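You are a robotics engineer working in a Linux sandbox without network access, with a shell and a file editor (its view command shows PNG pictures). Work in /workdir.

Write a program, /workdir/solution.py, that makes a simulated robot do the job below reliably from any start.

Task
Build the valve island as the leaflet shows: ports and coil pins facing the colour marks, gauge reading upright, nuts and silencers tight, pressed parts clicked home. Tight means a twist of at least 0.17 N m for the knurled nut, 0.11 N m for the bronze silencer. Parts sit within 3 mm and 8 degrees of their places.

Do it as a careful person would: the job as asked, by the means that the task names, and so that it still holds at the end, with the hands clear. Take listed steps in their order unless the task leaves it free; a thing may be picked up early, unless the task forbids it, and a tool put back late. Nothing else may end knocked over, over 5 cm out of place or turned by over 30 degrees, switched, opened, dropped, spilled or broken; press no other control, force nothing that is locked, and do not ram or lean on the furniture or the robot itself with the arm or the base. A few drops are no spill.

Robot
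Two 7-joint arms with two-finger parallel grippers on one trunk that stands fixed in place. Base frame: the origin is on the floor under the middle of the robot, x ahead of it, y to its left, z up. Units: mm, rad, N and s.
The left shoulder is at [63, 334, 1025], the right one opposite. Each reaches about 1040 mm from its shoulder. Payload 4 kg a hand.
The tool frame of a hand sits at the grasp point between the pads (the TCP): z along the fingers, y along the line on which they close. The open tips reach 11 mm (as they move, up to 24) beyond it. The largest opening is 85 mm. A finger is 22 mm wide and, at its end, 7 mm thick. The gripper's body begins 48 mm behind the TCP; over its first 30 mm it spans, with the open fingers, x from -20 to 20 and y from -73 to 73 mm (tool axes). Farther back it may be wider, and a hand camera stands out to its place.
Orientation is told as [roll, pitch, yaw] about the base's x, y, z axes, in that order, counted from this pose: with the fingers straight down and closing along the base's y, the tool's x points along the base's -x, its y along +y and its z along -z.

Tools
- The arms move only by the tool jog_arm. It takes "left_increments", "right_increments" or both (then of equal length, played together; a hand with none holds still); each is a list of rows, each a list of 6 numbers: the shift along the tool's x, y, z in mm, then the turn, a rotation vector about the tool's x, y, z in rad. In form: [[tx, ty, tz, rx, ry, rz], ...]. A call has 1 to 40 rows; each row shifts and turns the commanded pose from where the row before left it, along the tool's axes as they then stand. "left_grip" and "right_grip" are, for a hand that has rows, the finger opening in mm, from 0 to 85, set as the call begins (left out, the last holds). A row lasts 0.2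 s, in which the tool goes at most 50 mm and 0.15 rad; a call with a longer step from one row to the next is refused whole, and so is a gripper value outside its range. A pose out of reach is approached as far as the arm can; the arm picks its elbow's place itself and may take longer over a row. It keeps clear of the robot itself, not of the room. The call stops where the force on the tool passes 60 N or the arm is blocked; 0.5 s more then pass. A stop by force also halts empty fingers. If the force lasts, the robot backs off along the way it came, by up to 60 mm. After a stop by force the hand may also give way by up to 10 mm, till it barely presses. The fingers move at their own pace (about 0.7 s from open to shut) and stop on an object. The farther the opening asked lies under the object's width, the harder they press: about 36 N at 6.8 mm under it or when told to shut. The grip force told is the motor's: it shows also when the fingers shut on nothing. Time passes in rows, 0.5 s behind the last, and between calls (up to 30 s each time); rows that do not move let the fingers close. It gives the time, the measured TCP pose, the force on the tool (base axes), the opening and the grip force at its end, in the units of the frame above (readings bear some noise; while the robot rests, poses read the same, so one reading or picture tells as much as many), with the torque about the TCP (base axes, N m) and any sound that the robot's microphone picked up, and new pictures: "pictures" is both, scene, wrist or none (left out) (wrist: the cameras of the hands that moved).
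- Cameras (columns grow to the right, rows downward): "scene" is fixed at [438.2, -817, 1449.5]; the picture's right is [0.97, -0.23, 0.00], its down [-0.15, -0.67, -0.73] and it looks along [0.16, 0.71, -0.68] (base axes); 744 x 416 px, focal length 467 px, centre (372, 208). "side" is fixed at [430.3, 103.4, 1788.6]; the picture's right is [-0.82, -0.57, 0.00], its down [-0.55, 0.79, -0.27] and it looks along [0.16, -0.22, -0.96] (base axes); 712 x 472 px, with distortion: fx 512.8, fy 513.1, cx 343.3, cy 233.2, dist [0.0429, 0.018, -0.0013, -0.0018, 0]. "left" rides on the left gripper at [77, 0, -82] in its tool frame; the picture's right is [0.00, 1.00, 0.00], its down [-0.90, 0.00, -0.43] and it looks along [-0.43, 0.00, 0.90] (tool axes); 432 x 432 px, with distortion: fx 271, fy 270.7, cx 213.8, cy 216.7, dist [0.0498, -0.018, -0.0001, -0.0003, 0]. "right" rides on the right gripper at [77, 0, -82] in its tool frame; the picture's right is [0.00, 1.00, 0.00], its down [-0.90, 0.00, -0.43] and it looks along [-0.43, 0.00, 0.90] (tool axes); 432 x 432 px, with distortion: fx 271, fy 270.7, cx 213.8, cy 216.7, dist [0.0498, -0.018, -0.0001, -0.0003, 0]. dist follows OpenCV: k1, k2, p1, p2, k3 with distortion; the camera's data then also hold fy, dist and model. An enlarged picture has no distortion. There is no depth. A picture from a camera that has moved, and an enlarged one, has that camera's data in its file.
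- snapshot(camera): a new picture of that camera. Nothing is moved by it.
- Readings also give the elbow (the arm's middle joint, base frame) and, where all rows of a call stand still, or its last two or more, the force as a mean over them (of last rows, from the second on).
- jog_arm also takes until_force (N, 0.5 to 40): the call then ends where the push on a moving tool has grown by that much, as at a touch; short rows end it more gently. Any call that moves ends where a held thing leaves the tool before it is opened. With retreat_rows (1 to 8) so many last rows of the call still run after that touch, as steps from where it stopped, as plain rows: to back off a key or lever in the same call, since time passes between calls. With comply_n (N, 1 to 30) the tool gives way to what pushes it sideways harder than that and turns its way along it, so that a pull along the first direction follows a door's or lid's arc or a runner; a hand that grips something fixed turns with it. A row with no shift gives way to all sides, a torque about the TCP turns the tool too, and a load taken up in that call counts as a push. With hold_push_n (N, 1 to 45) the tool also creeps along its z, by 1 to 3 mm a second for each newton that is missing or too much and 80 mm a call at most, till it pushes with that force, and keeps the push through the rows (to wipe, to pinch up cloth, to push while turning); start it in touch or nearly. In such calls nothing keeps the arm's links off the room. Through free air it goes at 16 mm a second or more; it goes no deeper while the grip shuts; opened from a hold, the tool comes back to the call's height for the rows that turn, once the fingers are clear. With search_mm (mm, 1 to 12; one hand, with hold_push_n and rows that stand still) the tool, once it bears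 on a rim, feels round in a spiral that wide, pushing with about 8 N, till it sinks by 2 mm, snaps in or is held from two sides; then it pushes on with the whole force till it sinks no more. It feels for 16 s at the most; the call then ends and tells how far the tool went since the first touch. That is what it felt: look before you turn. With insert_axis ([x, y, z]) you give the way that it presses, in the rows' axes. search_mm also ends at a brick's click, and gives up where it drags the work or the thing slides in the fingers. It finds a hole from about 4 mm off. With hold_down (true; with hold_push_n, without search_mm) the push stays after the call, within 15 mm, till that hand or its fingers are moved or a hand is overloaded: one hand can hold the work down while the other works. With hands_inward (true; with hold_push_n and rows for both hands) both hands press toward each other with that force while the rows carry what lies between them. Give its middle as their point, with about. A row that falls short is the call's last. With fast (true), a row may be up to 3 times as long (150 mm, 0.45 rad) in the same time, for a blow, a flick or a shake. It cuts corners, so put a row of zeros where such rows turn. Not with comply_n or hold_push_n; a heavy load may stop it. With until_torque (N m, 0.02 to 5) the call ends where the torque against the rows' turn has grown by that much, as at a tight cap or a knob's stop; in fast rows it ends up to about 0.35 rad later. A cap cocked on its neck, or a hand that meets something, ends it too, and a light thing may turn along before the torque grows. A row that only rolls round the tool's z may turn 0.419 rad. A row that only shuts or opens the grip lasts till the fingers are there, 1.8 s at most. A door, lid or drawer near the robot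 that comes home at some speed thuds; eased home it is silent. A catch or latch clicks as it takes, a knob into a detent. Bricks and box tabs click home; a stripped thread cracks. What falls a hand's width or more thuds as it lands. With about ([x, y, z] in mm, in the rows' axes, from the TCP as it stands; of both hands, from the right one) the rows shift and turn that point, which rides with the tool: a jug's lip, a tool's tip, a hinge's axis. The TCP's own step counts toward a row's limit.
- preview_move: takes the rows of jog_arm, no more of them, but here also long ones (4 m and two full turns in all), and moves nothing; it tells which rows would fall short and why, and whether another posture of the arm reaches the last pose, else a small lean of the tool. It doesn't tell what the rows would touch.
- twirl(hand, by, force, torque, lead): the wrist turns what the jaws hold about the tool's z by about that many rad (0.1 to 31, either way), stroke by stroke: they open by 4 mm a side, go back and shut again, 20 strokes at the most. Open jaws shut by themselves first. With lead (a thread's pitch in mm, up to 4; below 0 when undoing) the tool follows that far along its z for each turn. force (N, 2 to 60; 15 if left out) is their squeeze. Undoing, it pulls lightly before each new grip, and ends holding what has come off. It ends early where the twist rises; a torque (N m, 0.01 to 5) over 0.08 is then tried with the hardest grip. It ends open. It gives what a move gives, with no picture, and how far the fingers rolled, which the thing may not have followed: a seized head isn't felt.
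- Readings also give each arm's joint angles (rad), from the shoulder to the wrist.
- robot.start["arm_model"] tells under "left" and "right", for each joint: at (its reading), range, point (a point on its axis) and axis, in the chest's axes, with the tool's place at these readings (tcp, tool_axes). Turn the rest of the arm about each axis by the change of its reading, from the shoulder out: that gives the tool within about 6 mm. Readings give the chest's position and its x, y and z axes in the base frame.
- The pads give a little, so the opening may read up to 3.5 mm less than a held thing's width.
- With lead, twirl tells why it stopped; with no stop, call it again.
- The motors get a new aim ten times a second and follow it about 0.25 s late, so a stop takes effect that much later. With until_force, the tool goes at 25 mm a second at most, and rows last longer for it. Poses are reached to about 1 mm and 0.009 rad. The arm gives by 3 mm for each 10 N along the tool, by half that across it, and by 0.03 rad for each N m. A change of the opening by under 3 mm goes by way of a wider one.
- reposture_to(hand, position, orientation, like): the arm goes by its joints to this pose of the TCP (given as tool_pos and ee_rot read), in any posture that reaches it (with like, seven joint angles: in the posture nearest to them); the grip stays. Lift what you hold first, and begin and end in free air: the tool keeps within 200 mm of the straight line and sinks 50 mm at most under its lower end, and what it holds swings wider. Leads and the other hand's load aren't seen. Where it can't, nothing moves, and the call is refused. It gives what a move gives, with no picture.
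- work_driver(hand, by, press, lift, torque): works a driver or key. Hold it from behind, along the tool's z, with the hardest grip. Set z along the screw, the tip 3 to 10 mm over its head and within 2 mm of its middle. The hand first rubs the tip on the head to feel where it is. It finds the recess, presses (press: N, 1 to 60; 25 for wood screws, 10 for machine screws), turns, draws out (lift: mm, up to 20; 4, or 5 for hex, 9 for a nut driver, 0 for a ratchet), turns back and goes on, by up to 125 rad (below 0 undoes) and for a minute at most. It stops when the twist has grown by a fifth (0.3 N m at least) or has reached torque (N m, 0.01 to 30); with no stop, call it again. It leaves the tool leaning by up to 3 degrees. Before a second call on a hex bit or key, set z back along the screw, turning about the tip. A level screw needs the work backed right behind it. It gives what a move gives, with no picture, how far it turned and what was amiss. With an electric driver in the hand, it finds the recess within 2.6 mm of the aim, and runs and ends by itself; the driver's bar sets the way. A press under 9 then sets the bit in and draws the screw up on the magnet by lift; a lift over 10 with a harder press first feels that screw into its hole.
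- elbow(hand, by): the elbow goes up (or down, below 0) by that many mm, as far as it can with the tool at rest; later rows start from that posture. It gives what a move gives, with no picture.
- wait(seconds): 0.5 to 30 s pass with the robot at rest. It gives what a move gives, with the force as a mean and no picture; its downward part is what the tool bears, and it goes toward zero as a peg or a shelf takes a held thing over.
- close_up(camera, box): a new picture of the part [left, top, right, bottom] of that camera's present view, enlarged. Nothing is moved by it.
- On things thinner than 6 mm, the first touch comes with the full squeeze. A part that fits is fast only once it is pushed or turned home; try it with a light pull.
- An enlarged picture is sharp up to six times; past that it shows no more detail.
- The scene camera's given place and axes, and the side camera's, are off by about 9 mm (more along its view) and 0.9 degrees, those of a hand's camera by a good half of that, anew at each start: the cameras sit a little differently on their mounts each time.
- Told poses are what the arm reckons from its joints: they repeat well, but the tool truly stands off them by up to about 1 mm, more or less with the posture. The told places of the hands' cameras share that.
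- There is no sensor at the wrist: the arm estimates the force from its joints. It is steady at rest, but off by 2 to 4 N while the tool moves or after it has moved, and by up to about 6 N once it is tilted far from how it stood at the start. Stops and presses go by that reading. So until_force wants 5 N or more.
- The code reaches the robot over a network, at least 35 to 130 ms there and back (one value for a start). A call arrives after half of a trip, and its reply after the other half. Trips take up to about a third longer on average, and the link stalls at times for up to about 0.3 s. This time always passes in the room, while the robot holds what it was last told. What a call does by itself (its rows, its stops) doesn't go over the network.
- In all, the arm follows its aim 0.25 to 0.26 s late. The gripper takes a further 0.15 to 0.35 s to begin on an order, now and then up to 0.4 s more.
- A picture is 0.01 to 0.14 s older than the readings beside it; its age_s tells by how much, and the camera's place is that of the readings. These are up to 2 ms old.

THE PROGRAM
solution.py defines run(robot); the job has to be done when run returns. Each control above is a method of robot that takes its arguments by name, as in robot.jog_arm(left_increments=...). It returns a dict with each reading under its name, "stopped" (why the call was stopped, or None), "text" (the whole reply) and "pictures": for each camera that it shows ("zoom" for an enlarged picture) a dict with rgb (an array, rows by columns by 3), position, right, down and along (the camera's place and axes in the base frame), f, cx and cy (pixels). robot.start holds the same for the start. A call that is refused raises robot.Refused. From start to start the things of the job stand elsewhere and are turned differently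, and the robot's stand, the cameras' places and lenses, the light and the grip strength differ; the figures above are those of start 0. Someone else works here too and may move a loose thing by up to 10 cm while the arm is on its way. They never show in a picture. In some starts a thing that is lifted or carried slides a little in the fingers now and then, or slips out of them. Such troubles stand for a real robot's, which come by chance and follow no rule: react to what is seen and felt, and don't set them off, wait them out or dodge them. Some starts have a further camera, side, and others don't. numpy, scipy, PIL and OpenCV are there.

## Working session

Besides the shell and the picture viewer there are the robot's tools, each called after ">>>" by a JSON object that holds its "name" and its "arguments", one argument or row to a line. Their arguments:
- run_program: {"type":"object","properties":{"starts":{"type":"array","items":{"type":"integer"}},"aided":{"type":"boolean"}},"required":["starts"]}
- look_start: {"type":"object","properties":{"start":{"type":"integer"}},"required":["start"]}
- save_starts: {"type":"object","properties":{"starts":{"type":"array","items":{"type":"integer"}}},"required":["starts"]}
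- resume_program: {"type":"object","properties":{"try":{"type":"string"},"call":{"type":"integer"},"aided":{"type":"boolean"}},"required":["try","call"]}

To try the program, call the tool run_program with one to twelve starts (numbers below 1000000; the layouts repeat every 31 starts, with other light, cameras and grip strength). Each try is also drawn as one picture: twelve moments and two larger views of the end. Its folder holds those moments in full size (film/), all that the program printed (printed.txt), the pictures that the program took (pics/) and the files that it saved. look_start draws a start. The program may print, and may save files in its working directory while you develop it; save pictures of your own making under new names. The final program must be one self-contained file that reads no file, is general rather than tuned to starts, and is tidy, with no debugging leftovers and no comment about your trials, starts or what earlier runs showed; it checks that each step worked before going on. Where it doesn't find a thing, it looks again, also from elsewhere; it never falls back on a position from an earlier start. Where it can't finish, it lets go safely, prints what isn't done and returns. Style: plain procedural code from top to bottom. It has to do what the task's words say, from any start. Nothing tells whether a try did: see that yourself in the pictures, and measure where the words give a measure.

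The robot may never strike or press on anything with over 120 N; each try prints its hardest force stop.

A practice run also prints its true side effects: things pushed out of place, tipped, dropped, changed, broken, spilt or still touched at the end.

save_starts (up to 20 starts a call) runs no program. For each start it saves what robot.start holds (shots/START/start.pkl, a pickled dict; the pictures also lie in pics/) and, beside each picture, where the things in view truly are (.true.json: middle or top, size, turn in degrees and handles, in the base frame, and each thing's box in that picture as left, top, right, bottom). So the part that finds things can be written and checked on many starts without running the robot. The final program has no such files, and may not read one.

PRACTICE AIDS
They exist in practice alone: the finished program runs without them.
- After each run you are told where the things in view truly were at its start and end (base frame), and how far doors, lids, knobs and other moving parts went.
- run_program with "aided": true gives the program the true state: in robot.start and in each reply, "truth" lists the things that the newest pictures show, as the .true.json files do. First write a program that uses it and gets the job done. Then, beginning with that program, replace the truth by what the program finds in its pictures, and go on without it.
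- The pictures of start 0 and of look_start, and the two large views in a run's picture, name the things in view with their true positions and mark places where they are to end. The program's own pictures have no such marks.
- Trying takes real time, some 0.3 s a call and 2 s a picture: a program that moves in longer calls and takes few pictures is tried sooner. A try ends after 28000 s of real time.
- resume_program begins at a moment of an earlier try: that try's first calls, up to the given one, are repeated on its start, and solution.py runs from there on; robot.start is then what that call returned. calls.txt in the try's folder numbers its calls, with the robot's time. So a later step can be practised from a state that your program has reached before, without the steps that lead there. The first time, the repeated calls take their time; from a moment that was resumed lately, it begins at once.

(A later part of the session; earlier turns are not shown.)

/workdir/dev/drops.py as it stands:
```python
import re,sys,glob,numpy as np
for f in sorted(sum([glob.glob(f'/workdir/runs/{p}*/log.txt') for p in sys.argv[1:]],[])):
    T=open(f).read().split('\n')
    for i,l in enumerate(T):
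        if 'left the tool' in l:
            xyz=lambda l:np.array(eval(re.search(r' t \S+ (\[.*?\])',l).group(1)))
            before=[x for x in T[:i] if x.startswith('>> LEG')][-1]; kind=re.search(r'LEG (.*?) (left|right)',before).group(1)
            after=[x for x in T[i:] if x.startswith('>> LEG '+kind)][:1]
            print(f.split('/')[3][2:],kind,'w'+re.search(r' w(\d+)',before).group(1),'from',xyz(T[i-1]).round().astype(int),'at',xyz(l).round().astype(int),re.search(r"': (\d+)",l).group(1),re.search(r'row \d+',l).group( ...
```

>>> {"name": "run_program", "arguments": {
  "starts": [124,125,126,127,128,131,133,134,138,139,144,145]
}}

```text
start 124: the program ran to its end; ended at 1047 s after 635 calls; force stops 0; side effects: none; picture: runs/029_start124/film.png
truly, at the start (base frame, mm): solenoid coil middle [629.0, -87.0, 755.0], turned 36.0 degrees; solenoid coil middle [588.0, 8.0, 755.0], turned -8.0 degrees; solenoid coil middle [705.0, -51.0, 755.0], turned 1.0 degrees; solenoid coil middle [608.0, -329.0, 755.0], turned 146.0 degrees; red valve middle [551.0, 256.0, 775.0], turned 1.0 degrees; knurled nut middle [599.0, 90.0, 747.0], turned -144.0 degrees; yellow valve middle [757.0, 208.0, 775.0], turned -78.0 degrees; knurled nut middle [827.0, -303.0, 747.0], turned 104.0 degrees; green valve middle [657.0, 256.0, 775.0], turned -27.0 degrees; knurled nut middle [577.0, -220.0, 747.0], turned -6.0 degrees; blue valve middle [864.0, 210.0, 775.0], turned -128.0 degrees; knurled nut middle [688.0, -126.0, 747.0], turned -78.0 degrees; blanking plate middle [573.0, -452.0, 748.0], turned 67.0 degrees; bronze silencer middle [664.0, -446.0, 762.0], turned 87.0 degrees; bronze silencer middle [526.0, -331.0, 762.0], turned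 21.0 degrees; air coupling middle [572.0, -139.0, 766.0], turned -69.0 degrees
truly, at the end (base frame, mm): solenoid coil middle [769.0, 28.0, 819.0], turned -90.0 degrees; solenoid coil middle [769.0, 82.0, 819.0], turned -91.0 degrees; solenoid coil middle [770.0, -80.0, 819.0], turned -90.0 degrees; solenoid coil middle [769.0, -26.0, 819.0], turned -90.0 degrees; red valve middle [764.0, 82.0, 811.0], turned -90.0 degrees; knurled nut middle [776.0, 82.0, 842.0], turned -103.0 degrees; yellow valve middle [764.0, 28.0, 811.0], turned -90.0 degrees; knurled nut middle [776.0, -80.0, 842.0], turned 177.0 degrees; green valve middle [764.0, -26.0, 811.0], turned -90.0 degrees; knurled nut middle [776.0, 28.0, 842.0], turned 28.0 degrees; blue valve middle [764.0, -80.0, 811.0], turned -90.0 degrees; knurled nut middle [776.0, -26.0, 842.0], turned -74.0 degrees; blanking plate middle [768.0, -134.0, 784.0], turned 90.0 degrees; bronze silencer middle [742.0, -188.0, 790.0], turned 117.0 degrees; bronze silencer middle [794.0, -188.0, 790.0], turned 10.0 degrees; air coupling middle [739.0, -246.0, 790.0], turned -89.0 degrees
The valve island is built.
t 1047 real 1440 cpu 143 ['8coilx2', '11nutx3', '#595 stopped in row 1 (right hand): the held thing left', '16couplingx2']

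start 125: the program ran to its end; ended at 529 s after 295 calls; force stops 0; side effects: vm coil1 on the floor; picture: runs/029_start125/film.png
truly, at the start (base frame, mm): solenoid coil middle [612.0, 37.0, 755.0], turned -98.0 degrees; solenoid coil middle [659.0, -50.0, 755.0], turned -115.0 degrees; solenoid coil middle [645.0, -239.0, 755.0], turned 14.0 degrees; solenoid coil middle [634.0, 170.0, 755.0], turned 115.0 degrees; red valve middle [654.0, 239.0, 775.0], turned -42.0 degrees; knurled nut middle [683.0, -152.0, 747.0], turned 47.0 degrees; yellow valve middle [835.0, 236.0, 775.0], turned -69.0 degrees; knurled nut middle [558.0, -21.0, 747.0], turned -153.0 degrees; green valve middle [759.0, 365.0, 775.0], turned 33.0 degrees; knurled nut middle [681.0, 64.0, 747.0], turned -117.0 degrees; blue valve middle [539.0, 131.0, 775.0], turned 18.0 degrees; knurled nut middle [572.0, -266.0, 747.0], turned 166.0 degrees; blanking plate middle [616.0, -123.0, 748.0], turned -150.0 degrees; bronze silencer middle [654.0, -307.0, 762.0], turned 94.0 degrees; bronze silencer middle [622.0, -433.0, 762.0], turned -142.0 degrees; air coupling middle [733.0, -300.0, 766.0], turned -55.0 degrees
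truly, at the end (base frame, mm): solenoid coil middle [769.0, 82.0, 819.0], turned -90.0 degrees; solenoid coil middle [295.0, 147.0, 15.0], turned 83.0 degrees; solenoid coil middle [769.0, 28.0, 819.0], turned -90.0 degrees; solenoid coil middle [769.0, -26.0, 819.0], turned -90.0 degrees; red valve middle [764.0, 82.0, 811.0], turned -90.0 degrees; knurled nut middle [683.0, -152.0, 747.0], turned 47.0 degrees; yellow valve middle [764.0, 28.0, 811.0], turned -90.0 degrees; knurled nut middle [558.0, -21.0, 747.0], turned -153.0 degrees; green valve middle [764.0, -26.0, 811.0], turned -90.0 degrees; knurled nut middle [681.0, 64.0, 747.0], turned -117.0 degrees; blue valve middle [764.0, -80.0, 811.0], turned -90.0 degrees; knurled nut middle [572.0, -266.0, 747.0], turned 166.0 degrees; blanking plate middle [768.0, -134.0, 784.0], turned 90.0 degrees; bronze silencer middle [654.0, -307.0, 762.0], turned 94.0 degrees; bronze silencer middle [622.0, -433.0, 762.0], turned -142.0 degrees; air coupling middle [733.0, -300.0, 766.0], turned -55.0 degrees
Not done: no loose coil was found; still to be fitted: coil, nut, nut, nut, nut, silencer, silencer, gauge, coupling.
t 529 real 843 cpu 136 ['#159 stopped in row 12 (left hand): the held thing left', '5coilx2', '#219 stopped in row 2 (left hand): the held thing left ', '7coilx2']

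start 126: the program ran to its end; ended at 1072 s after 607 calls; force stops 0; side effects: none; picture: runs/029_start126/film.png
truly, at the start (base frame, mm): solenoid coil middle [628.0, 328.0, 755.0], turned -66.0 degrees; solenoid coil middle [471.0, 124.0, 755.0], turned 134.0 degrees; solenoid coil middle [570.0, -61.0, 755.0], turned 44.0 degrees; solenoid coil middle [564.0, 137.0, 755.0], turned -151.0 degrees; red valve middle [490.0, 209.0, 775.0], turned 179.0 degrees; knurled nut middle [451.0, -157.0, 747.0], turned 88.0 degrees; yellow valve middle [672.0, 469.0, 775.0], turned 88.0 degrees; knurled nut middle [568.0, -126.0, 747.0], turned 70.0 degrees; green valve middle [719.0, 280.0, 775.0], turned -22.0 degrees; knurled nut middle [581.0, -435.0, 747.0], turned -49.0 degrees; blue valve middle [531.0, 39.0, 775.0], turned -118.0 degrees; knurled nut middle [734.0, -85.0, 747.0], turned -8.0 degrees; blanking plate middle [546.0, -325.0, 748.0], turned 43.0 degrees; bronze silencer middle [544.0, -127.0, 762.0], turned 175.0 degrees; bronze silencer middle [585.0, -247.0, 762.0], turned 57.0 degrees; air coupling middle [484.0, -430.0, 766.0], turned 57.0 degrees
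truly, at the end (base frame, mm): solenoid coil middle [670.0, 128.0, 819.0], turned -91.0 degrees; solenoid coil middle [669.0, 75.0, 819.0], turned -90.0 degrees; solenoid coil middle [669.0, 20.0, 819.0], turned -90.0 degrees; solenoid coil middle [670.0, 182.0, 819.0], turned -90.0 degrees; red valve middle [664.0, 182.0, 811.0], turned -90.0 degrees; knurled nut middle [676.0, 74.0, 842.0], turned 69.0 degrees; yellow valve middle [664.0, 128.0, 811.0], turned -91.0 degrees; knurled nut middle [676.0, 128.0, 842.0], turned 12.0 degrees; green valve middle [664.0, 74.0, 811.0], turned -90.0 degrees; knurled nut middle [676.0, 182.0, 842.0], turned -32.0 degrees; blue valve middle [664.0, 20.0, 811.0], turned -90.0 degrees; knurled nut middle [676.0, 20.0, 842.0], turned 74.0 degrees; blanking plate middle [668.0, -34.0, 784.0], turned -90.0 degrees; bronze silencer middle [642.0, -88.0, 790.0], turned -175.0 degrees; bronze silencer middle [694.0, -88.0, 790.0], turned 67.0 degrees; air coupling middle [639.0, -145.0, 791.0], turned 67.0 degrees
The valve island is built.
t 1072 real 1662 cpu 196 ['9nutx2', '12nutx2']

start 127: the program ran to its end; ended at 1101 s after 638 calls; force stops 0; side effects: none; picture: runs/029_start127/film.png
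truly, at the start (base frame, mm): solenoid coil middle [471.0, -90.0, 755.0], turned -107.0 degrees; solenoid coil middle [547.0, -37.0, 755.0], turned -13.0 degrees; solenoid coil middle [539.0, 236.0, 755.0], turned 115.0 degrees; solenoid coil middle [536.0, -246.0, 755.0], turned -159.0 degrees; red valve middle [637.0, 270.0, 775.0], turned 102.0 degrees; knurled nut middle [620.0, -198.0, 747.0], turned -81.0 degrees; yellow valve middle [791.0, 303.0, 775.0], turned 156.0 degrees; knurled nut middle [566.0, 15.0, 747.0], turned -111.0 degrees; green valve middle [618.0, 450.0, 775.0], turned 120.0 degrees; knurled nut middle [462.0, -200.0, 747.0], turned -62.0 degrees; blue valve middle [494.0, 33.0, 775.0], turned -110.0 degrees; knurled nut middle [574.0, 115.0, 747.0], turned 119.0 degrees; blanking plate middle [534.0, -393.0, 748.0], turned 39.0 degrees; bronze silencer middle [554.0, -180.0, 762.0], turned -23.0 degrees; bronze silencer middle [487.0, -282.0, 762.0], turned 150.0 degrees; air coupling middle [545.0, -131.0, 766.0], turned 131.0 degrees
truly, at the end (base frame, mm): solenoid coil middle [670.0, 182.0, 819.0], turned -90.0 degrees; solenoid coil middle [670.0, 74.0, 819.0], turned -90.0 degrees; solenoid coil middle [670.0, 128.0, 819.0], turned -90.0 degrees; solenoid coil middle [670.0, 20.0, 819.0], turned -91.0 degrees; red valve middle [664.0, 182.0, 811.0], turned -90.0 degrees; knurled nut middle [676.0, 74.0, 842.0], turned -89.0 degrees; yellow valve middle [664.0, 128.0, 811.0], turned -90.0 degrees; knurled nut middle [676.0, 20.0, 842.0], turned -141.0 degrees; green valve middle [664.0, 74.0, 811.0], turned -90.0 degrees; knurled nut middle [676.0, 128.0, 842.0], turned -26.0 degrees; blue valve middle [664.0, 20.0, 811.0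], turned -90.0 degrees; knurled nut middle [676.0, 182.0, 842.0], turned 142.0 degrees; blanking plate middle [668.0, -34.0, 784.0], turned -90.0 degrees; bronze silencer middle [694.0, -88.0, 790.0], turned -23.0 degrees; bronze silencer middle [642.0, -88.0, 790.0], turned 160.0 degrees; air coupling middle [638.0, -146.0, 790.0], turned 115.0 degrees
The valve island is built.
t 1102 real 1684 cpu 190 ['3blue valvex2']

start 128: the program ran to its end; ended at 1160 s after 704 calls; force stops 0; side effects: none; picture: runs/029_start128/film.png
truly, at the start (base frame, mm): solenoid coil middle [902.0, 262.0, 755.0], turned 163.0 degrees; solenoid coil middle [507.0, 272.0, 755.0], turned 100.0 degrees; solenoid coil middle [581.0, -261.0, 755.0], turned -106.0 degrees; solenoid coil middle [721.0, 222.0, 755.0], turned -140.0 degrees; red valve middle [555.0, 72.0, 775.0], turned 48.0 degrees; knurled nut middle [596.0, -85.0, 747.0], turned 9.0 degrees; yellow valve middle [566.0, 182.0, 775.0], turned 59.0 degrees; knurled nut middle [493.0, -332.0, 747.0], turned -75.0 degrees; green valve middle [609.0, 361.0, 775.0], turned 78.0 degrees; knurled nut middle [861.0, -426.0, 747.0], turned -63.0 degrees; blue valve middle [649.0, 63.0, 775.0], turned 3.0 degrees; knurled nut middle [737.0, -488.0, 747.0], turned -98.0 degrees; blanking plate middle [651.0, -454.0, 748.0], turned 172.0 degrees; bronze silencer middle [564.0, -394.0, 762.0], turned -65.0 degrees; bronze silencer middle [710.0, -239.0, 762.0], turned -110.0 degrees; air coupling middle [530.0, -92.0, 766.0], turned 17.0 degrees
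truly, at the end (base frame, mm): solenoid coil middle [720.0, -30.0, 819.0], turned -91.0 degrees; solenoid coil middle [719.0, 78.0, 819.0], turned -91.0 degrees; solenoid coil middle [719.0, 24.0, 819.0], turned -89.0 degrees; solenoid coil middle [719.0, 132.0, 819.0], turned -91.0 degrees; red valve middle [714.0, 132.0, 811.0], turned -90.0 degrees; knurled nut middle [726.0, 132.0, 842.0], turned 59.0 degrees; yellow valve middle [714.0, 78.0, 811.0], turned -90.0 degrees; knurled nut middle [726.0, 78.0, 842.0], turned -82.0 degrees; green valve middle [714.0, 24.0, 811.0], turned -90.0 degrees; knurled nut middle [726.0, -30.0, 842.0], turned -26.0 degrees; blue valve middle [714.0, -30.0, 811.0], turned -90.0 degrees; knurled nut middle [726.0, 24.0, 842.0], turned -80.0 degrees; blanking plate middle [718.0, -84.0, 784.0], turned 90.0 degrees; bronze silencer middle [744.0, -138.0, 790.0], turned -64.0 degrees; bronze silencer middle [692.0, -138.0, 790.0], turned -130.0 degrees; air coupling middle [689.0, -195.0, 791.0], turned -13.0 degrees
The valve island is built.
t 1160 real 1617 cpu 139 ['8coilx2']

start 131: the program ran to its end; ended at 1059 s after 623 calls; force stops 0; side effects: none; picture: runs/029_start131/film.png
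truly, at the start (base frame, mm): solenoid coil middle [505.0, -105.0, 755.0], turned 141.0 degrees; solenoid coil middle [605.0, 73.0, 755.0], turned -90.0 degrees; solenoid coil middle [513.0, -202.0, 755.0], turned -173.0 degrees; solenoid coil middle [572.0, 220.0, 755.0], turned 34.0 degrees; red valve middle [630.0, 338.0, 775.0], turned 26.0 degrees; knurled nut middle [535.0, 54.0, 747.0], turned -163.0 degrees; yellow valve middle [622.0, 154.0, 775.0], turned 72.0 degrees; knurled nut middle [613.0, -295.0, 747.0], turned 100.0 degrees; green valve middle [750.0, 260.0, 775.0], turned -16.0 degrees; knurled nut middle [631.0, -89.0, 747.0], turned 140.0 degrees; blue valve middle [589.0, 1.0, 775.0], turned -98.0 degrees; knurled nut middle [621.0, -192.0, 747.0], turned 98.0 degrees; blanking plate middle [537.0, -519.0, 748.0], turned 32.0 degrees; bronze silencer middle [593.0, -148.0, 762.0], turned -53.0 degrees; bronze silencer middle [749.0, -530.0, 762.0], turned -158.0 degrees; air coupling middle [910.0, -274.0, 766.0], turned -84.0 degrees
truly, at the end (base frame, mm): solenoid coil middle [720.0, 82.0, 819.0], turned -90.0 degrees; solenoid coil middle [719.0, 28.0, 819.0], turned -90.0 degrees; solenoid coil middle [720.0, -80.0, 819.0], turned -91.0 degrees; solenoid coil middle [719.0, -26.0, 819.0], turned -90.0 degrees; red valve middle [714.0, 82.0, 811.0], turned -90.0 degrees; knurled nut middle [726.0, 82.0, 842.0], turned -114.0 degrees; yellow valve middle [714.0, 28.0, 811.0], turned -90.0 degrees; knurled nut middle [726.0, -80.0, 842.0], turned 87.0 degrees; green valve middle [714.0, -26.0, 811.0], turned -90.0 degrees; knurled nut middle [726.0, 28.0, 842.0], turned 162.0 degrees; blue valve middle [714.0, -80.0, 811.0], turned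 -90.0 degrees; knurled nut middle [726.0, -26.0, 842.0], turned 87.0 degrees; blanking plate middle [718.0, -134.0, 784.0], turned 90.0 degrees; bronze silencer middle [744.0, -188.0, 790.0], turned -63.0 degrees; bronze silencer middle [692.0, -188.0, 790.0], turned -98.0 degrees; air coupling middle [688.0, -245.0, 790.0], turned -64.0 degrees
The valve island is built.
t 1059 real 1561 cpu 162 ['7coilx2']

start 133: the program ran to its end; ended at 1061 s after 607 calls; force stops 0; side effects: none; picture: runs/029_start133/film.png
truly, at the start (base frame, mm): solenoid coil middle [487.0, 54.0, 755.0], turned -73.0 degrees; solenoid coil middle [436.0, 307.0, 755.0], turned 13.0 degrees; solenoid coil middle [515.0, -128.0, 755.0], turned 73.0 degrees; solenoid coil middle [400.0, 95.0, 755.0], turned 71.0 degrees; red valve middle [708.0, 407.0, 775.0], turned 45.0 degrees; knurled nut middle [471.0, 230.0, 747.0], turned -174.0 degrees; yellow valve middle [674.0, 282.0, 775.0], turned 11.0 degrees; knurled nut middle [476.0, -336.0, 747.0], turned 122.0 degrees; green valve middle [543.0, 270.0, 775.0], turned -46.0 degrees; knurled nut middle [688.0, -178.0, 747.0], turned -171.0 degrees; blue valve middle [523.0, 161.0, 775.0], turned -20.0 degrees; knurled nut middle [486.0, 1.0, 747.0], turned 156.0 degrees; blanking plate middle [415.0, -79.0, 748.0], turned -108.0 degrees; bronze silencer middle [541.0, -432.0, 762.0], turned 32.0 degrees; bronze silencer middle [488.0, -81.0, 762.0], turned -13.0 degrees; air coupling middle [543.0, -194.0, 766.0], turned -141.0 degrees
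truly, at the end (base frame, mm): solenoid coil middle [620.0, 132.0, 819.0], turned -91.0 degrees; solenoid coil middle [619.0, -29.0, 819.0], turned -90.0 degrees; solenoid coil middle [620.0, 24.0, 819.0], turned -91.0 degrees; solenoid coil middle [619.0, 78.0, 819.0], turned -90.0 degrees; red valve middle [614.0, 132.0, 811.0], turned -90.0 degrees; knurled nut middle [626.0, 78.0, 842.0], turned -162.0 degrees; yellow valve middle [614.0, 78.0, 811.0], turned -91.0 degrees; knurled nut middle [626.0, 24.0, 842.0], turned 118.0 degrees; green valve middle [614.0, 24.0, 811.0], turned -90.0 degrees; knurled nut middle [626.0, -30.0, 842.0], turned 141.0 degrees; blue valve middle [614.0, -30.0, 811.0], turned -90.0 degrees; knurled nut middle [626.0, 132.0, 842.0], turned -175.0 degrees; blanking plate middle [618.0, -84.0, 784.0], turned 90.0 degrees; bronze silencer middle [644.0, -138.0, 790.0], turned 73.0 degrees; bronze silencer middle [592.0, -138.0, 790.0], turned -3.0 degrees; air coupling middle [589.0, -195.0, 791.0], turned -101.0 degrees
The valve island is built.
t 1061 real 1562 cpu 167 []

start 134: the program ran to its end; ended at 1318 s after 701 calls; force stops 0; side effects: vm supply on the floor; picture: runs/029_start134/film.png
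truly, at the start (base frame, mm): solenoid coil middle [512.0, -144.0, 755.0], turned -29.0 degrees; solenoid coil middle [457.0, 229.0, 755.0], turned -121.0 degrees; solenoid coil middle [510.0, 13.0, 755.0], turned -95.0 degrees; solenoid coil middle [560.0, -363.0, 755.0], turned -14.0 degrees; red valve middle [581.0, 230.0, 775.0], turned 96.0 degrees; knurled nut middle [565.0, 151.0, 747.0], turned 136.0 degrees; yellow valve middle [801.0, 329.0, 775.0], turned 120.0 degrees; knurled nut middle [600.0, -168.0, 747.0], turned -67.0 degrees; green valve middle [545.0, -65.0, 775.0], turned 49.0 degrees; knurled nut middle [490.0, -457.0, 747.0], turned -81.0 degrees; blue valve middle [826.0, 167.0, 775.0], turned 119.0 degrees; knurled nut middle [791.0, -367.0, 747.0], turned 25.0 degrees; blanking plate middle [496.0, -211.0, 748.0], turned -64.0 degrees; bronze silencer middle [455.0, -165.0, 762.0], turned -136.0 degrees; bronze silencer middle [499.0, -285.0, 762.0], turned -116.0 degrees; air coupling middle [568.0, -231.0, 766.0], turned 76.0 degrees
truly, at the end (base frame, mm): solenoid coil middle [669.0, 28.0, 819.0], turned -91.0 degrees; solenoid coil middle [670.0, -79.0, 819.0], turned -91.0 degrees; solenoid coil middle [670.0, 82.0, 819.0], turned -91.0 degrees; solenoid coil middle [669.0, -26.0, 819.0], turned -90.0 degrees; red valve middle [664.0, 82.0, 811.0], turned -90.0 degrees; knurled nut middle [676.0, 82.0, 842.0], turned 165.0 degrees; yellow valve middle [664.0, 28.0, 811.0], turned -90.0 degrees; knurled nut middle [676.0, -80.0, 842.0], turned -25.0 degrees; green valve middle [664.0, -26.0, 811.0], turned -90.0 degrees; knurled nut middle [676.0, 28.0, 842.0], turned -80.0 degrees; blue valve middle [664.0, -80.0, 811.0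], turned -90.0 degrees; knurled nut middle [676.0, -26.0, 842.0], turned 57.0 degrees; blanking plate middle [668.0, -134.0, 784.0], turned -90.0 degrees; bronze silencer middle [694.0, -188.0, 790.0], turned 102.0 degrees; bronze silencer middle [642.0, -188.0, 790.0], turned -10.0 degrees; air coupling middle [266.0, 35.0, 12.0], turned -14.0 degrees
Not done: no loose coupling was found; still to be fitted: coupling.
t 1318 real 1929 cpu 273 ['1yellow valvex2', '3blue valvex2', '5coilx2', '#511 stopped in row 8 (right hand): the held thing left', '#525 stopped in row 8 (right hand): the held thing left', '13silencerx4', '14silencerx2']

start 138: the program ran to its end; ended at 1118 s after 613 calls; force stops 0; side effects: none; picture: runs/029_start138/film.png
truly, at the start (base frame, mm): solenoid coil middle [628.0, 56.0, 755.0], turned 78.0 degrees; solenoid coil middle [532.0, -360.0, 755.0], turned 0.0 degrees; solenoid coil middle [584.0, -296.0, 755.0], turned 180.0 degrees; solenoid coil middle [499.0, 58.0, 755.0], turned -166.0 degrees; red valve middle [603.0, 131.0, 775.0], turned 75.0 degrees; knurled nut middle [544.0, -309.0, 747.0], turned 4.0 degrees; yellow valve middle [596.0, 248.0, 775.0], turned -67.0 degrees; knurled nut middle [556.0, -545.0, 747.0], turned 149.0 degrees; green valve middle [772.0, 324.0, 775.0], turned 131.0 degrees; knurled nut middle [582.0, -48.0, 747.0], turned -95.0 degrees; blue valve middle [807.0, 163.0, 775.0], turned -77.0 degrees; knurled nut middle [554.0, -446.0, 747.0], turned 80.0 degrees; blanking plate middle [638.0, -394.0, 748.0], turned -58.0 degrees; bronze silencer middle [640.0, -203.0, 762.0], turned -24.0 degrees; bronze silencer middle [609.0, -553.0, 762.0], turned -93.0 degrees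; air coupling middle [890.0, -380.0, 751.0], turned -85.0 degrees
truly, at the end (base frame, mm): solenoid coil middle [720.0, -130.0, 819.0], turned -90.0 degrees; solenoid coil middle [719.0, -22.0, 819.0], turned -91.0 degrees; solenoid coil middle [719.0, -76.0, 819.0], turned -91.0 degrees; solenoid coil middle [720.0, 32.0, 819.0], turned -90.0 degrees; red valve middle [714.0, 32.0, 811.0], turned -90.0 degrees; knurled nut middle [726.0, -22.0, 842.0], turned -10.0 degrees; yellow valve middle [714.0, -22.0, 811.0], turned -90.0 degrees; knurled nut middle [726.0, -130.0, 842.0], turned 149.0 degrees; green valve middle [714.0, -76.0, 811.0], turned -90.0 degrees; knurled nut middle [726.0, 32.0, 842.0], turned -69.0 degrees; blue valve middle [714.0, -130.0, 811.0], turned -91.0 degrees; knurled nut middle [726.0, -76.0, 842.0], turned 66.0 degrees; blanking plate middle [718.0, -184.0, 784.0], turned -90.0 degrees; bronze silencer middle [692.0, -238.0, 790.0], turned 6.0 degrees; bronze silencer middle [744.0, -238.0, 790.0], turned -53.0 degrees; air coupling middle [843.0, -368.0, 752.0], turned -166.0 degrees
Not done: the coupling could not be fitted; still to be fitted: coupling.
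t 1118 real 1686 cpu 259 ['2green valvex2', '8coilx2']

start 139: the program ran to its end; ended at 1077 s after 562 calls; force stops 0; side effects: none; picture: runs/029_start139/film.png
truly, at the start (base frame, mm): solenoid coil middle [671.0, 290.0, 755.0], turned 63.0 degrees; solenoid coil middle [691.0, 360.0, 755.0], turned 151.0 degrees; solenoid coil middle [528.0, -12.0, 755.0], turned -144.0 degrees; solenoid coil middle [490.0, -104.0, 755.0], turned 59.0 degrees; red valve middle [436.0, 206.0, 775.0], turned 175.0 degrees; knurled nut middle [718.0, -203.0, 747.0], turned -135.0 degrees; yellow valve middle [772.0, 334.0, 775.0], turned 100.0 degrees; knurled nut middle [448.0, -201.0, 747.0], turned -179.0 degrees; green valve middle [444.0, 128.0, 775.0], turned 92.0 degrees; knurled nut middle [409.0, -87.0, 747.0], turned 59.0 degrees; blue valve middle [617.0, 354.0, 775.0], turned 63.0 degrees; knurled nut middle [802.0, -380.0, 747.0], turned -105.0 degrees; blanking plate middle [421.0, -305.0, 748.0], turned -175.0 degrees; bronze silencer middle [583.0, -376.0, 762.0], turned -52.0 degrees; bronze silencer middle [667.0, -197.0, 762.0], turned -29.0 degrees; air coupling middle [701.0, -112.0, 764.0], turned 11.0 degrees
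truly, at the end (base frame, mm): solenoid coil middle [620.0, 20.0, 819.0], turned -90.0 degrees; solenoid coil middle [619.0, 128.0, 819.0], turned -90.0 degrees; solenoid coil middle [619.0, 182.0, 819.0], turned -91.0 degrees; solenoid coil middle [619.0, 74.0, 819.0], turned -90.0 degrees; red valve middle [614.0, 182.0, 811.0], turned -90.0 degrees; knurled nut middle [626.0, 20.0, 842.0], turned -76.0 degrees; yellow valve middle [614.0, 128.0, 811.0], turned -90.0 degrees; knurled nut middle [626.0, 128.0, 842.0], turned 171.0 degrees; green valve middle [614.0, 74.0, 811.0], turned -90.0 degrees; knurled nut middle [626.0, 182.0, 842.0], turned 109.0 degrees; blue valve middle [614.0, 20.0, 811.0], turned -90.0 degrees; knurled nut middle [626.0, 74.0, 842.0], turned -56.0 degrees; blanking plate middle [618.0, -34.0, 784.0], turned 90.0 degrees; bronze silencer middle [592.0, -88.0, 790.0], turned -52.0 degrees; bronze silencer middle [644.0, -88.0, 790.0], turned -39.0 degrees; air coupling middle [588.0, -145.0, 790.0], turned 69.0 degrees
The valve island is built.
t 1077 real 1605 cpu 195 ['8coilx2']

start 144: the program ran to its end; ended at 1012 s after 564 calls; force stops 0; side effects: none; picture: runs/029_start144/film.png
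truly, at the start (base frame, mm): solenoid coil middle [425.0, 72.0, 755.0], turned 125.0 degrees; solenoid coil middle [397.0, 215.0, 755.0], turned -107.0 degrees; solenoid coil middle [431.0, -187.0, 755.0], turned 177.0 degrees; solenoid coil middle [537.0, -177.0, 755.0], turned 115.0 degrees; red valve middle [437.0, 343.0, 775.0], turned -153.0 degrees; knurled nut middle [419.0, -118.0, 747.0], turned -84.0 degrees; yellow valve middle [651.0, 390.0, 775.0], turned -113.0 degrees; knurled nut middle [480.0, -275.0, 747.0], turned 94.0 degrees; green valve middle [516.0, 7.0, 775.0], turned 172.0 degrees; knurled nut middle [462.0, -377.0, 747.0], turned 109.0 degrees; blue valve middle [514.0, 180.0, 775.0], turned 22.0 degrees; knurled nut middle [525.0, -398.0, 747.0], turned -16.0 degrees; blanking plate middle [509.0, -91.0, 748.0], turned 148.0 degrees; bronze silencer middle [426.0, -72.0, 762.0], turned -70.0 degrees; bronze silencer middle [414.0, -390.0, 762.0], turned -48.0 degrees; air coupling middle [427.0, -314.0, 766.0], turned -75.0 degrees
truly, at the end (base frame, mm): solenoid coil middle [620.0, 132.0, 819.0], turned -90.0 degrees; solenoid coil middle [619.0, 78.0, 819.0], turned -90.0 degrees; solenoid coil middle [620.0, 24.0, 819.0], turned -90.0 degrees; solenoid coil middle [620.0, -29.0, 819.0], turned -90.0 degrees; red valve middle [614.0, 132.0, 811.0], turned -90.0 degrees; knurled nut middle [626.0, 132.0, 842.0], turned -49.0 degrees; yellow valve middle [614.0, 78.0, 811.0], turned -90.0 degrees; knurled nut middle [626.0, 24.0, 842.0], turned 79.0 degrees; green valve middle [614.0, 24.0, 811.0], turned -90.0 degrees; knurled nut middle [626.0, -30.0, 842.0], turned 134.0 degrees; blue valve middle [614.0, -30.0, 811.0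], turned -90.0 degrees; knurled nut middle [626.0, 78.0, 842.0], turned -10.0 degrees; blanking plate middle [618.0, -84.0, 784.0], turned 90.0 degrees; bronze silencer middle [592.0, -138.0, 790.0], turned -70.0 degrees; bronze silencer middle [644.0, -138.0, 790.0], turned -28.0 degrees; air coupling middle [588.0, -195.0, 790.0], turned -84.0 degrees
The valve island is built.
t 1012 real 1483 cpu 174 []

start 145: the program ran to its end; ended at 1087 s after 633 calls; force stops 0; side effects: none; picture: runs/029_start145/film.png
truly, at the start (base frame, mm): solenoid coil middle [575.0, 279.0, 755.0], turned -124.0 degrees; solenoid coil middle [557.0, 156.0, 755.0], turned -69.0 degrees; solenoid coil middle [463.0, -71.0, 755.0], turned -5.0 degrees; solenoid coil middle [584.0, -15.0, 755.0], turned 138.0 degrees; red valve middle [449.0, 44.0, 775.0], turned 151.0 degrees; knurled nut middle [566.0, 210.0, 747.0], turned 22.0 degrees; yellow valve middle [742.0, 451.0, 775.0], turned -14.0 degrees; knurled nut middle [477.0, -288.0, 747.0], turned -56.0 degrees; green valve middle [558.0, 496.0, 775.0], turned 37.0 degrees; knurled nut middle [783.0, -233.0, 747.0], turned 136.0 degrees; blue valve middle [458.0, 304.0, 775.0], turned -20.0 degrees; knurled nut middle [505.0, -220.0, 747.0], turned 57.0 degrees; blanking plate middle [635.0, -417.0, 748.0], turned 153.0 degrees; bronze silencer middle [558.0, 68.0, 762.0], turned 28.0 degrees; bronze silencer middle [550.0, -131.0, 750.0], turned 176.0 degrees; air coupling middle [861.0, -360.0, 766.0], turned 102.0 degrees
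truly, at the end (base frame, mm): solenoid coil middle [669.0, 182.0, 819.0], turned -91.0 degrees; solenoid coil middle [669.0, 74.0, 819.0], turned -91.0 degrees; solenoid coil middle [670.0, 20.0, 819.0], turned -90.0 degrees; solenoid coil middle [669.0, 128.0, 819.0], turned -90.0 degrees; red valve middle [664.0, 182.0, 811.0], turned -90.0 degrees; knurled nut middle [676.0, 182.0, 842.0], turned 43.0 degrees; yellow valve middle [664.0, 128.0, 811.0], turned -90.0 degrees; knurled nut middle [676.0, 20.0, 842.0], turned -82.0 degrees; green valve middle [664.0, 74.0, 811.0], turned -90.0 degrees; knurled nut middle [676.0, 74.0, 842.0], turned 163.0 degrees; blue valve middle [664.0, 20.0, 811.0], turned -90.0 degrees; knurled nut middle [676.0, 128.0, 842.0], turned 99.0 degrees; blanking plate middle [668.0, -34.0, 784.0], turned 90.0 degrees; bronze silencer middle [694.0, -88.0, 790.0], turned 18.0 degrees; bronze silencer middle [642.0, -88.0, 790.0], turned -70.0 degrees; air coupling middle [639.0, -145.0, 791.0], turned 151.0 degrees
The valve island is built.
t 1087 real 1589 cpu 168 []
```

```bash
cd /workdir && ls && python3 dev/drops.py 029
```

```text
__pycache__
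dev
good_019_dev.py
mk.sh
pics
runs
shots
solution.py
src
src_019
src_021
src_028
start0
t.py
9_start124 coupling w23 from [ 716 -258  844] at [ 716 -258  845] 3 row 1  -> ['[ 699 -241  740  ] tilt0']
9_start125 coil w22 from [662 -51 772] at [737  58 882] 14 row 12 thudthud -> ['[619  35 740 ] tilt0']
9_start125 coil w22 from [606 -86 798] at [608 -88 814] 4 row 2  -> ['[ 604 -100   740 ] tilt0']
9_start134 silencer w20 from [ 454 -170  784] at [ 536 -184  829] 15 row 8  -> ['[ 499 -285  740  ] tilt0']
9_start134 silencer w20 from [ 496 -288  784] at [ 576 -252  856] 14 row 8  -> ['[ 475 -179  750 ] tilt90']
```

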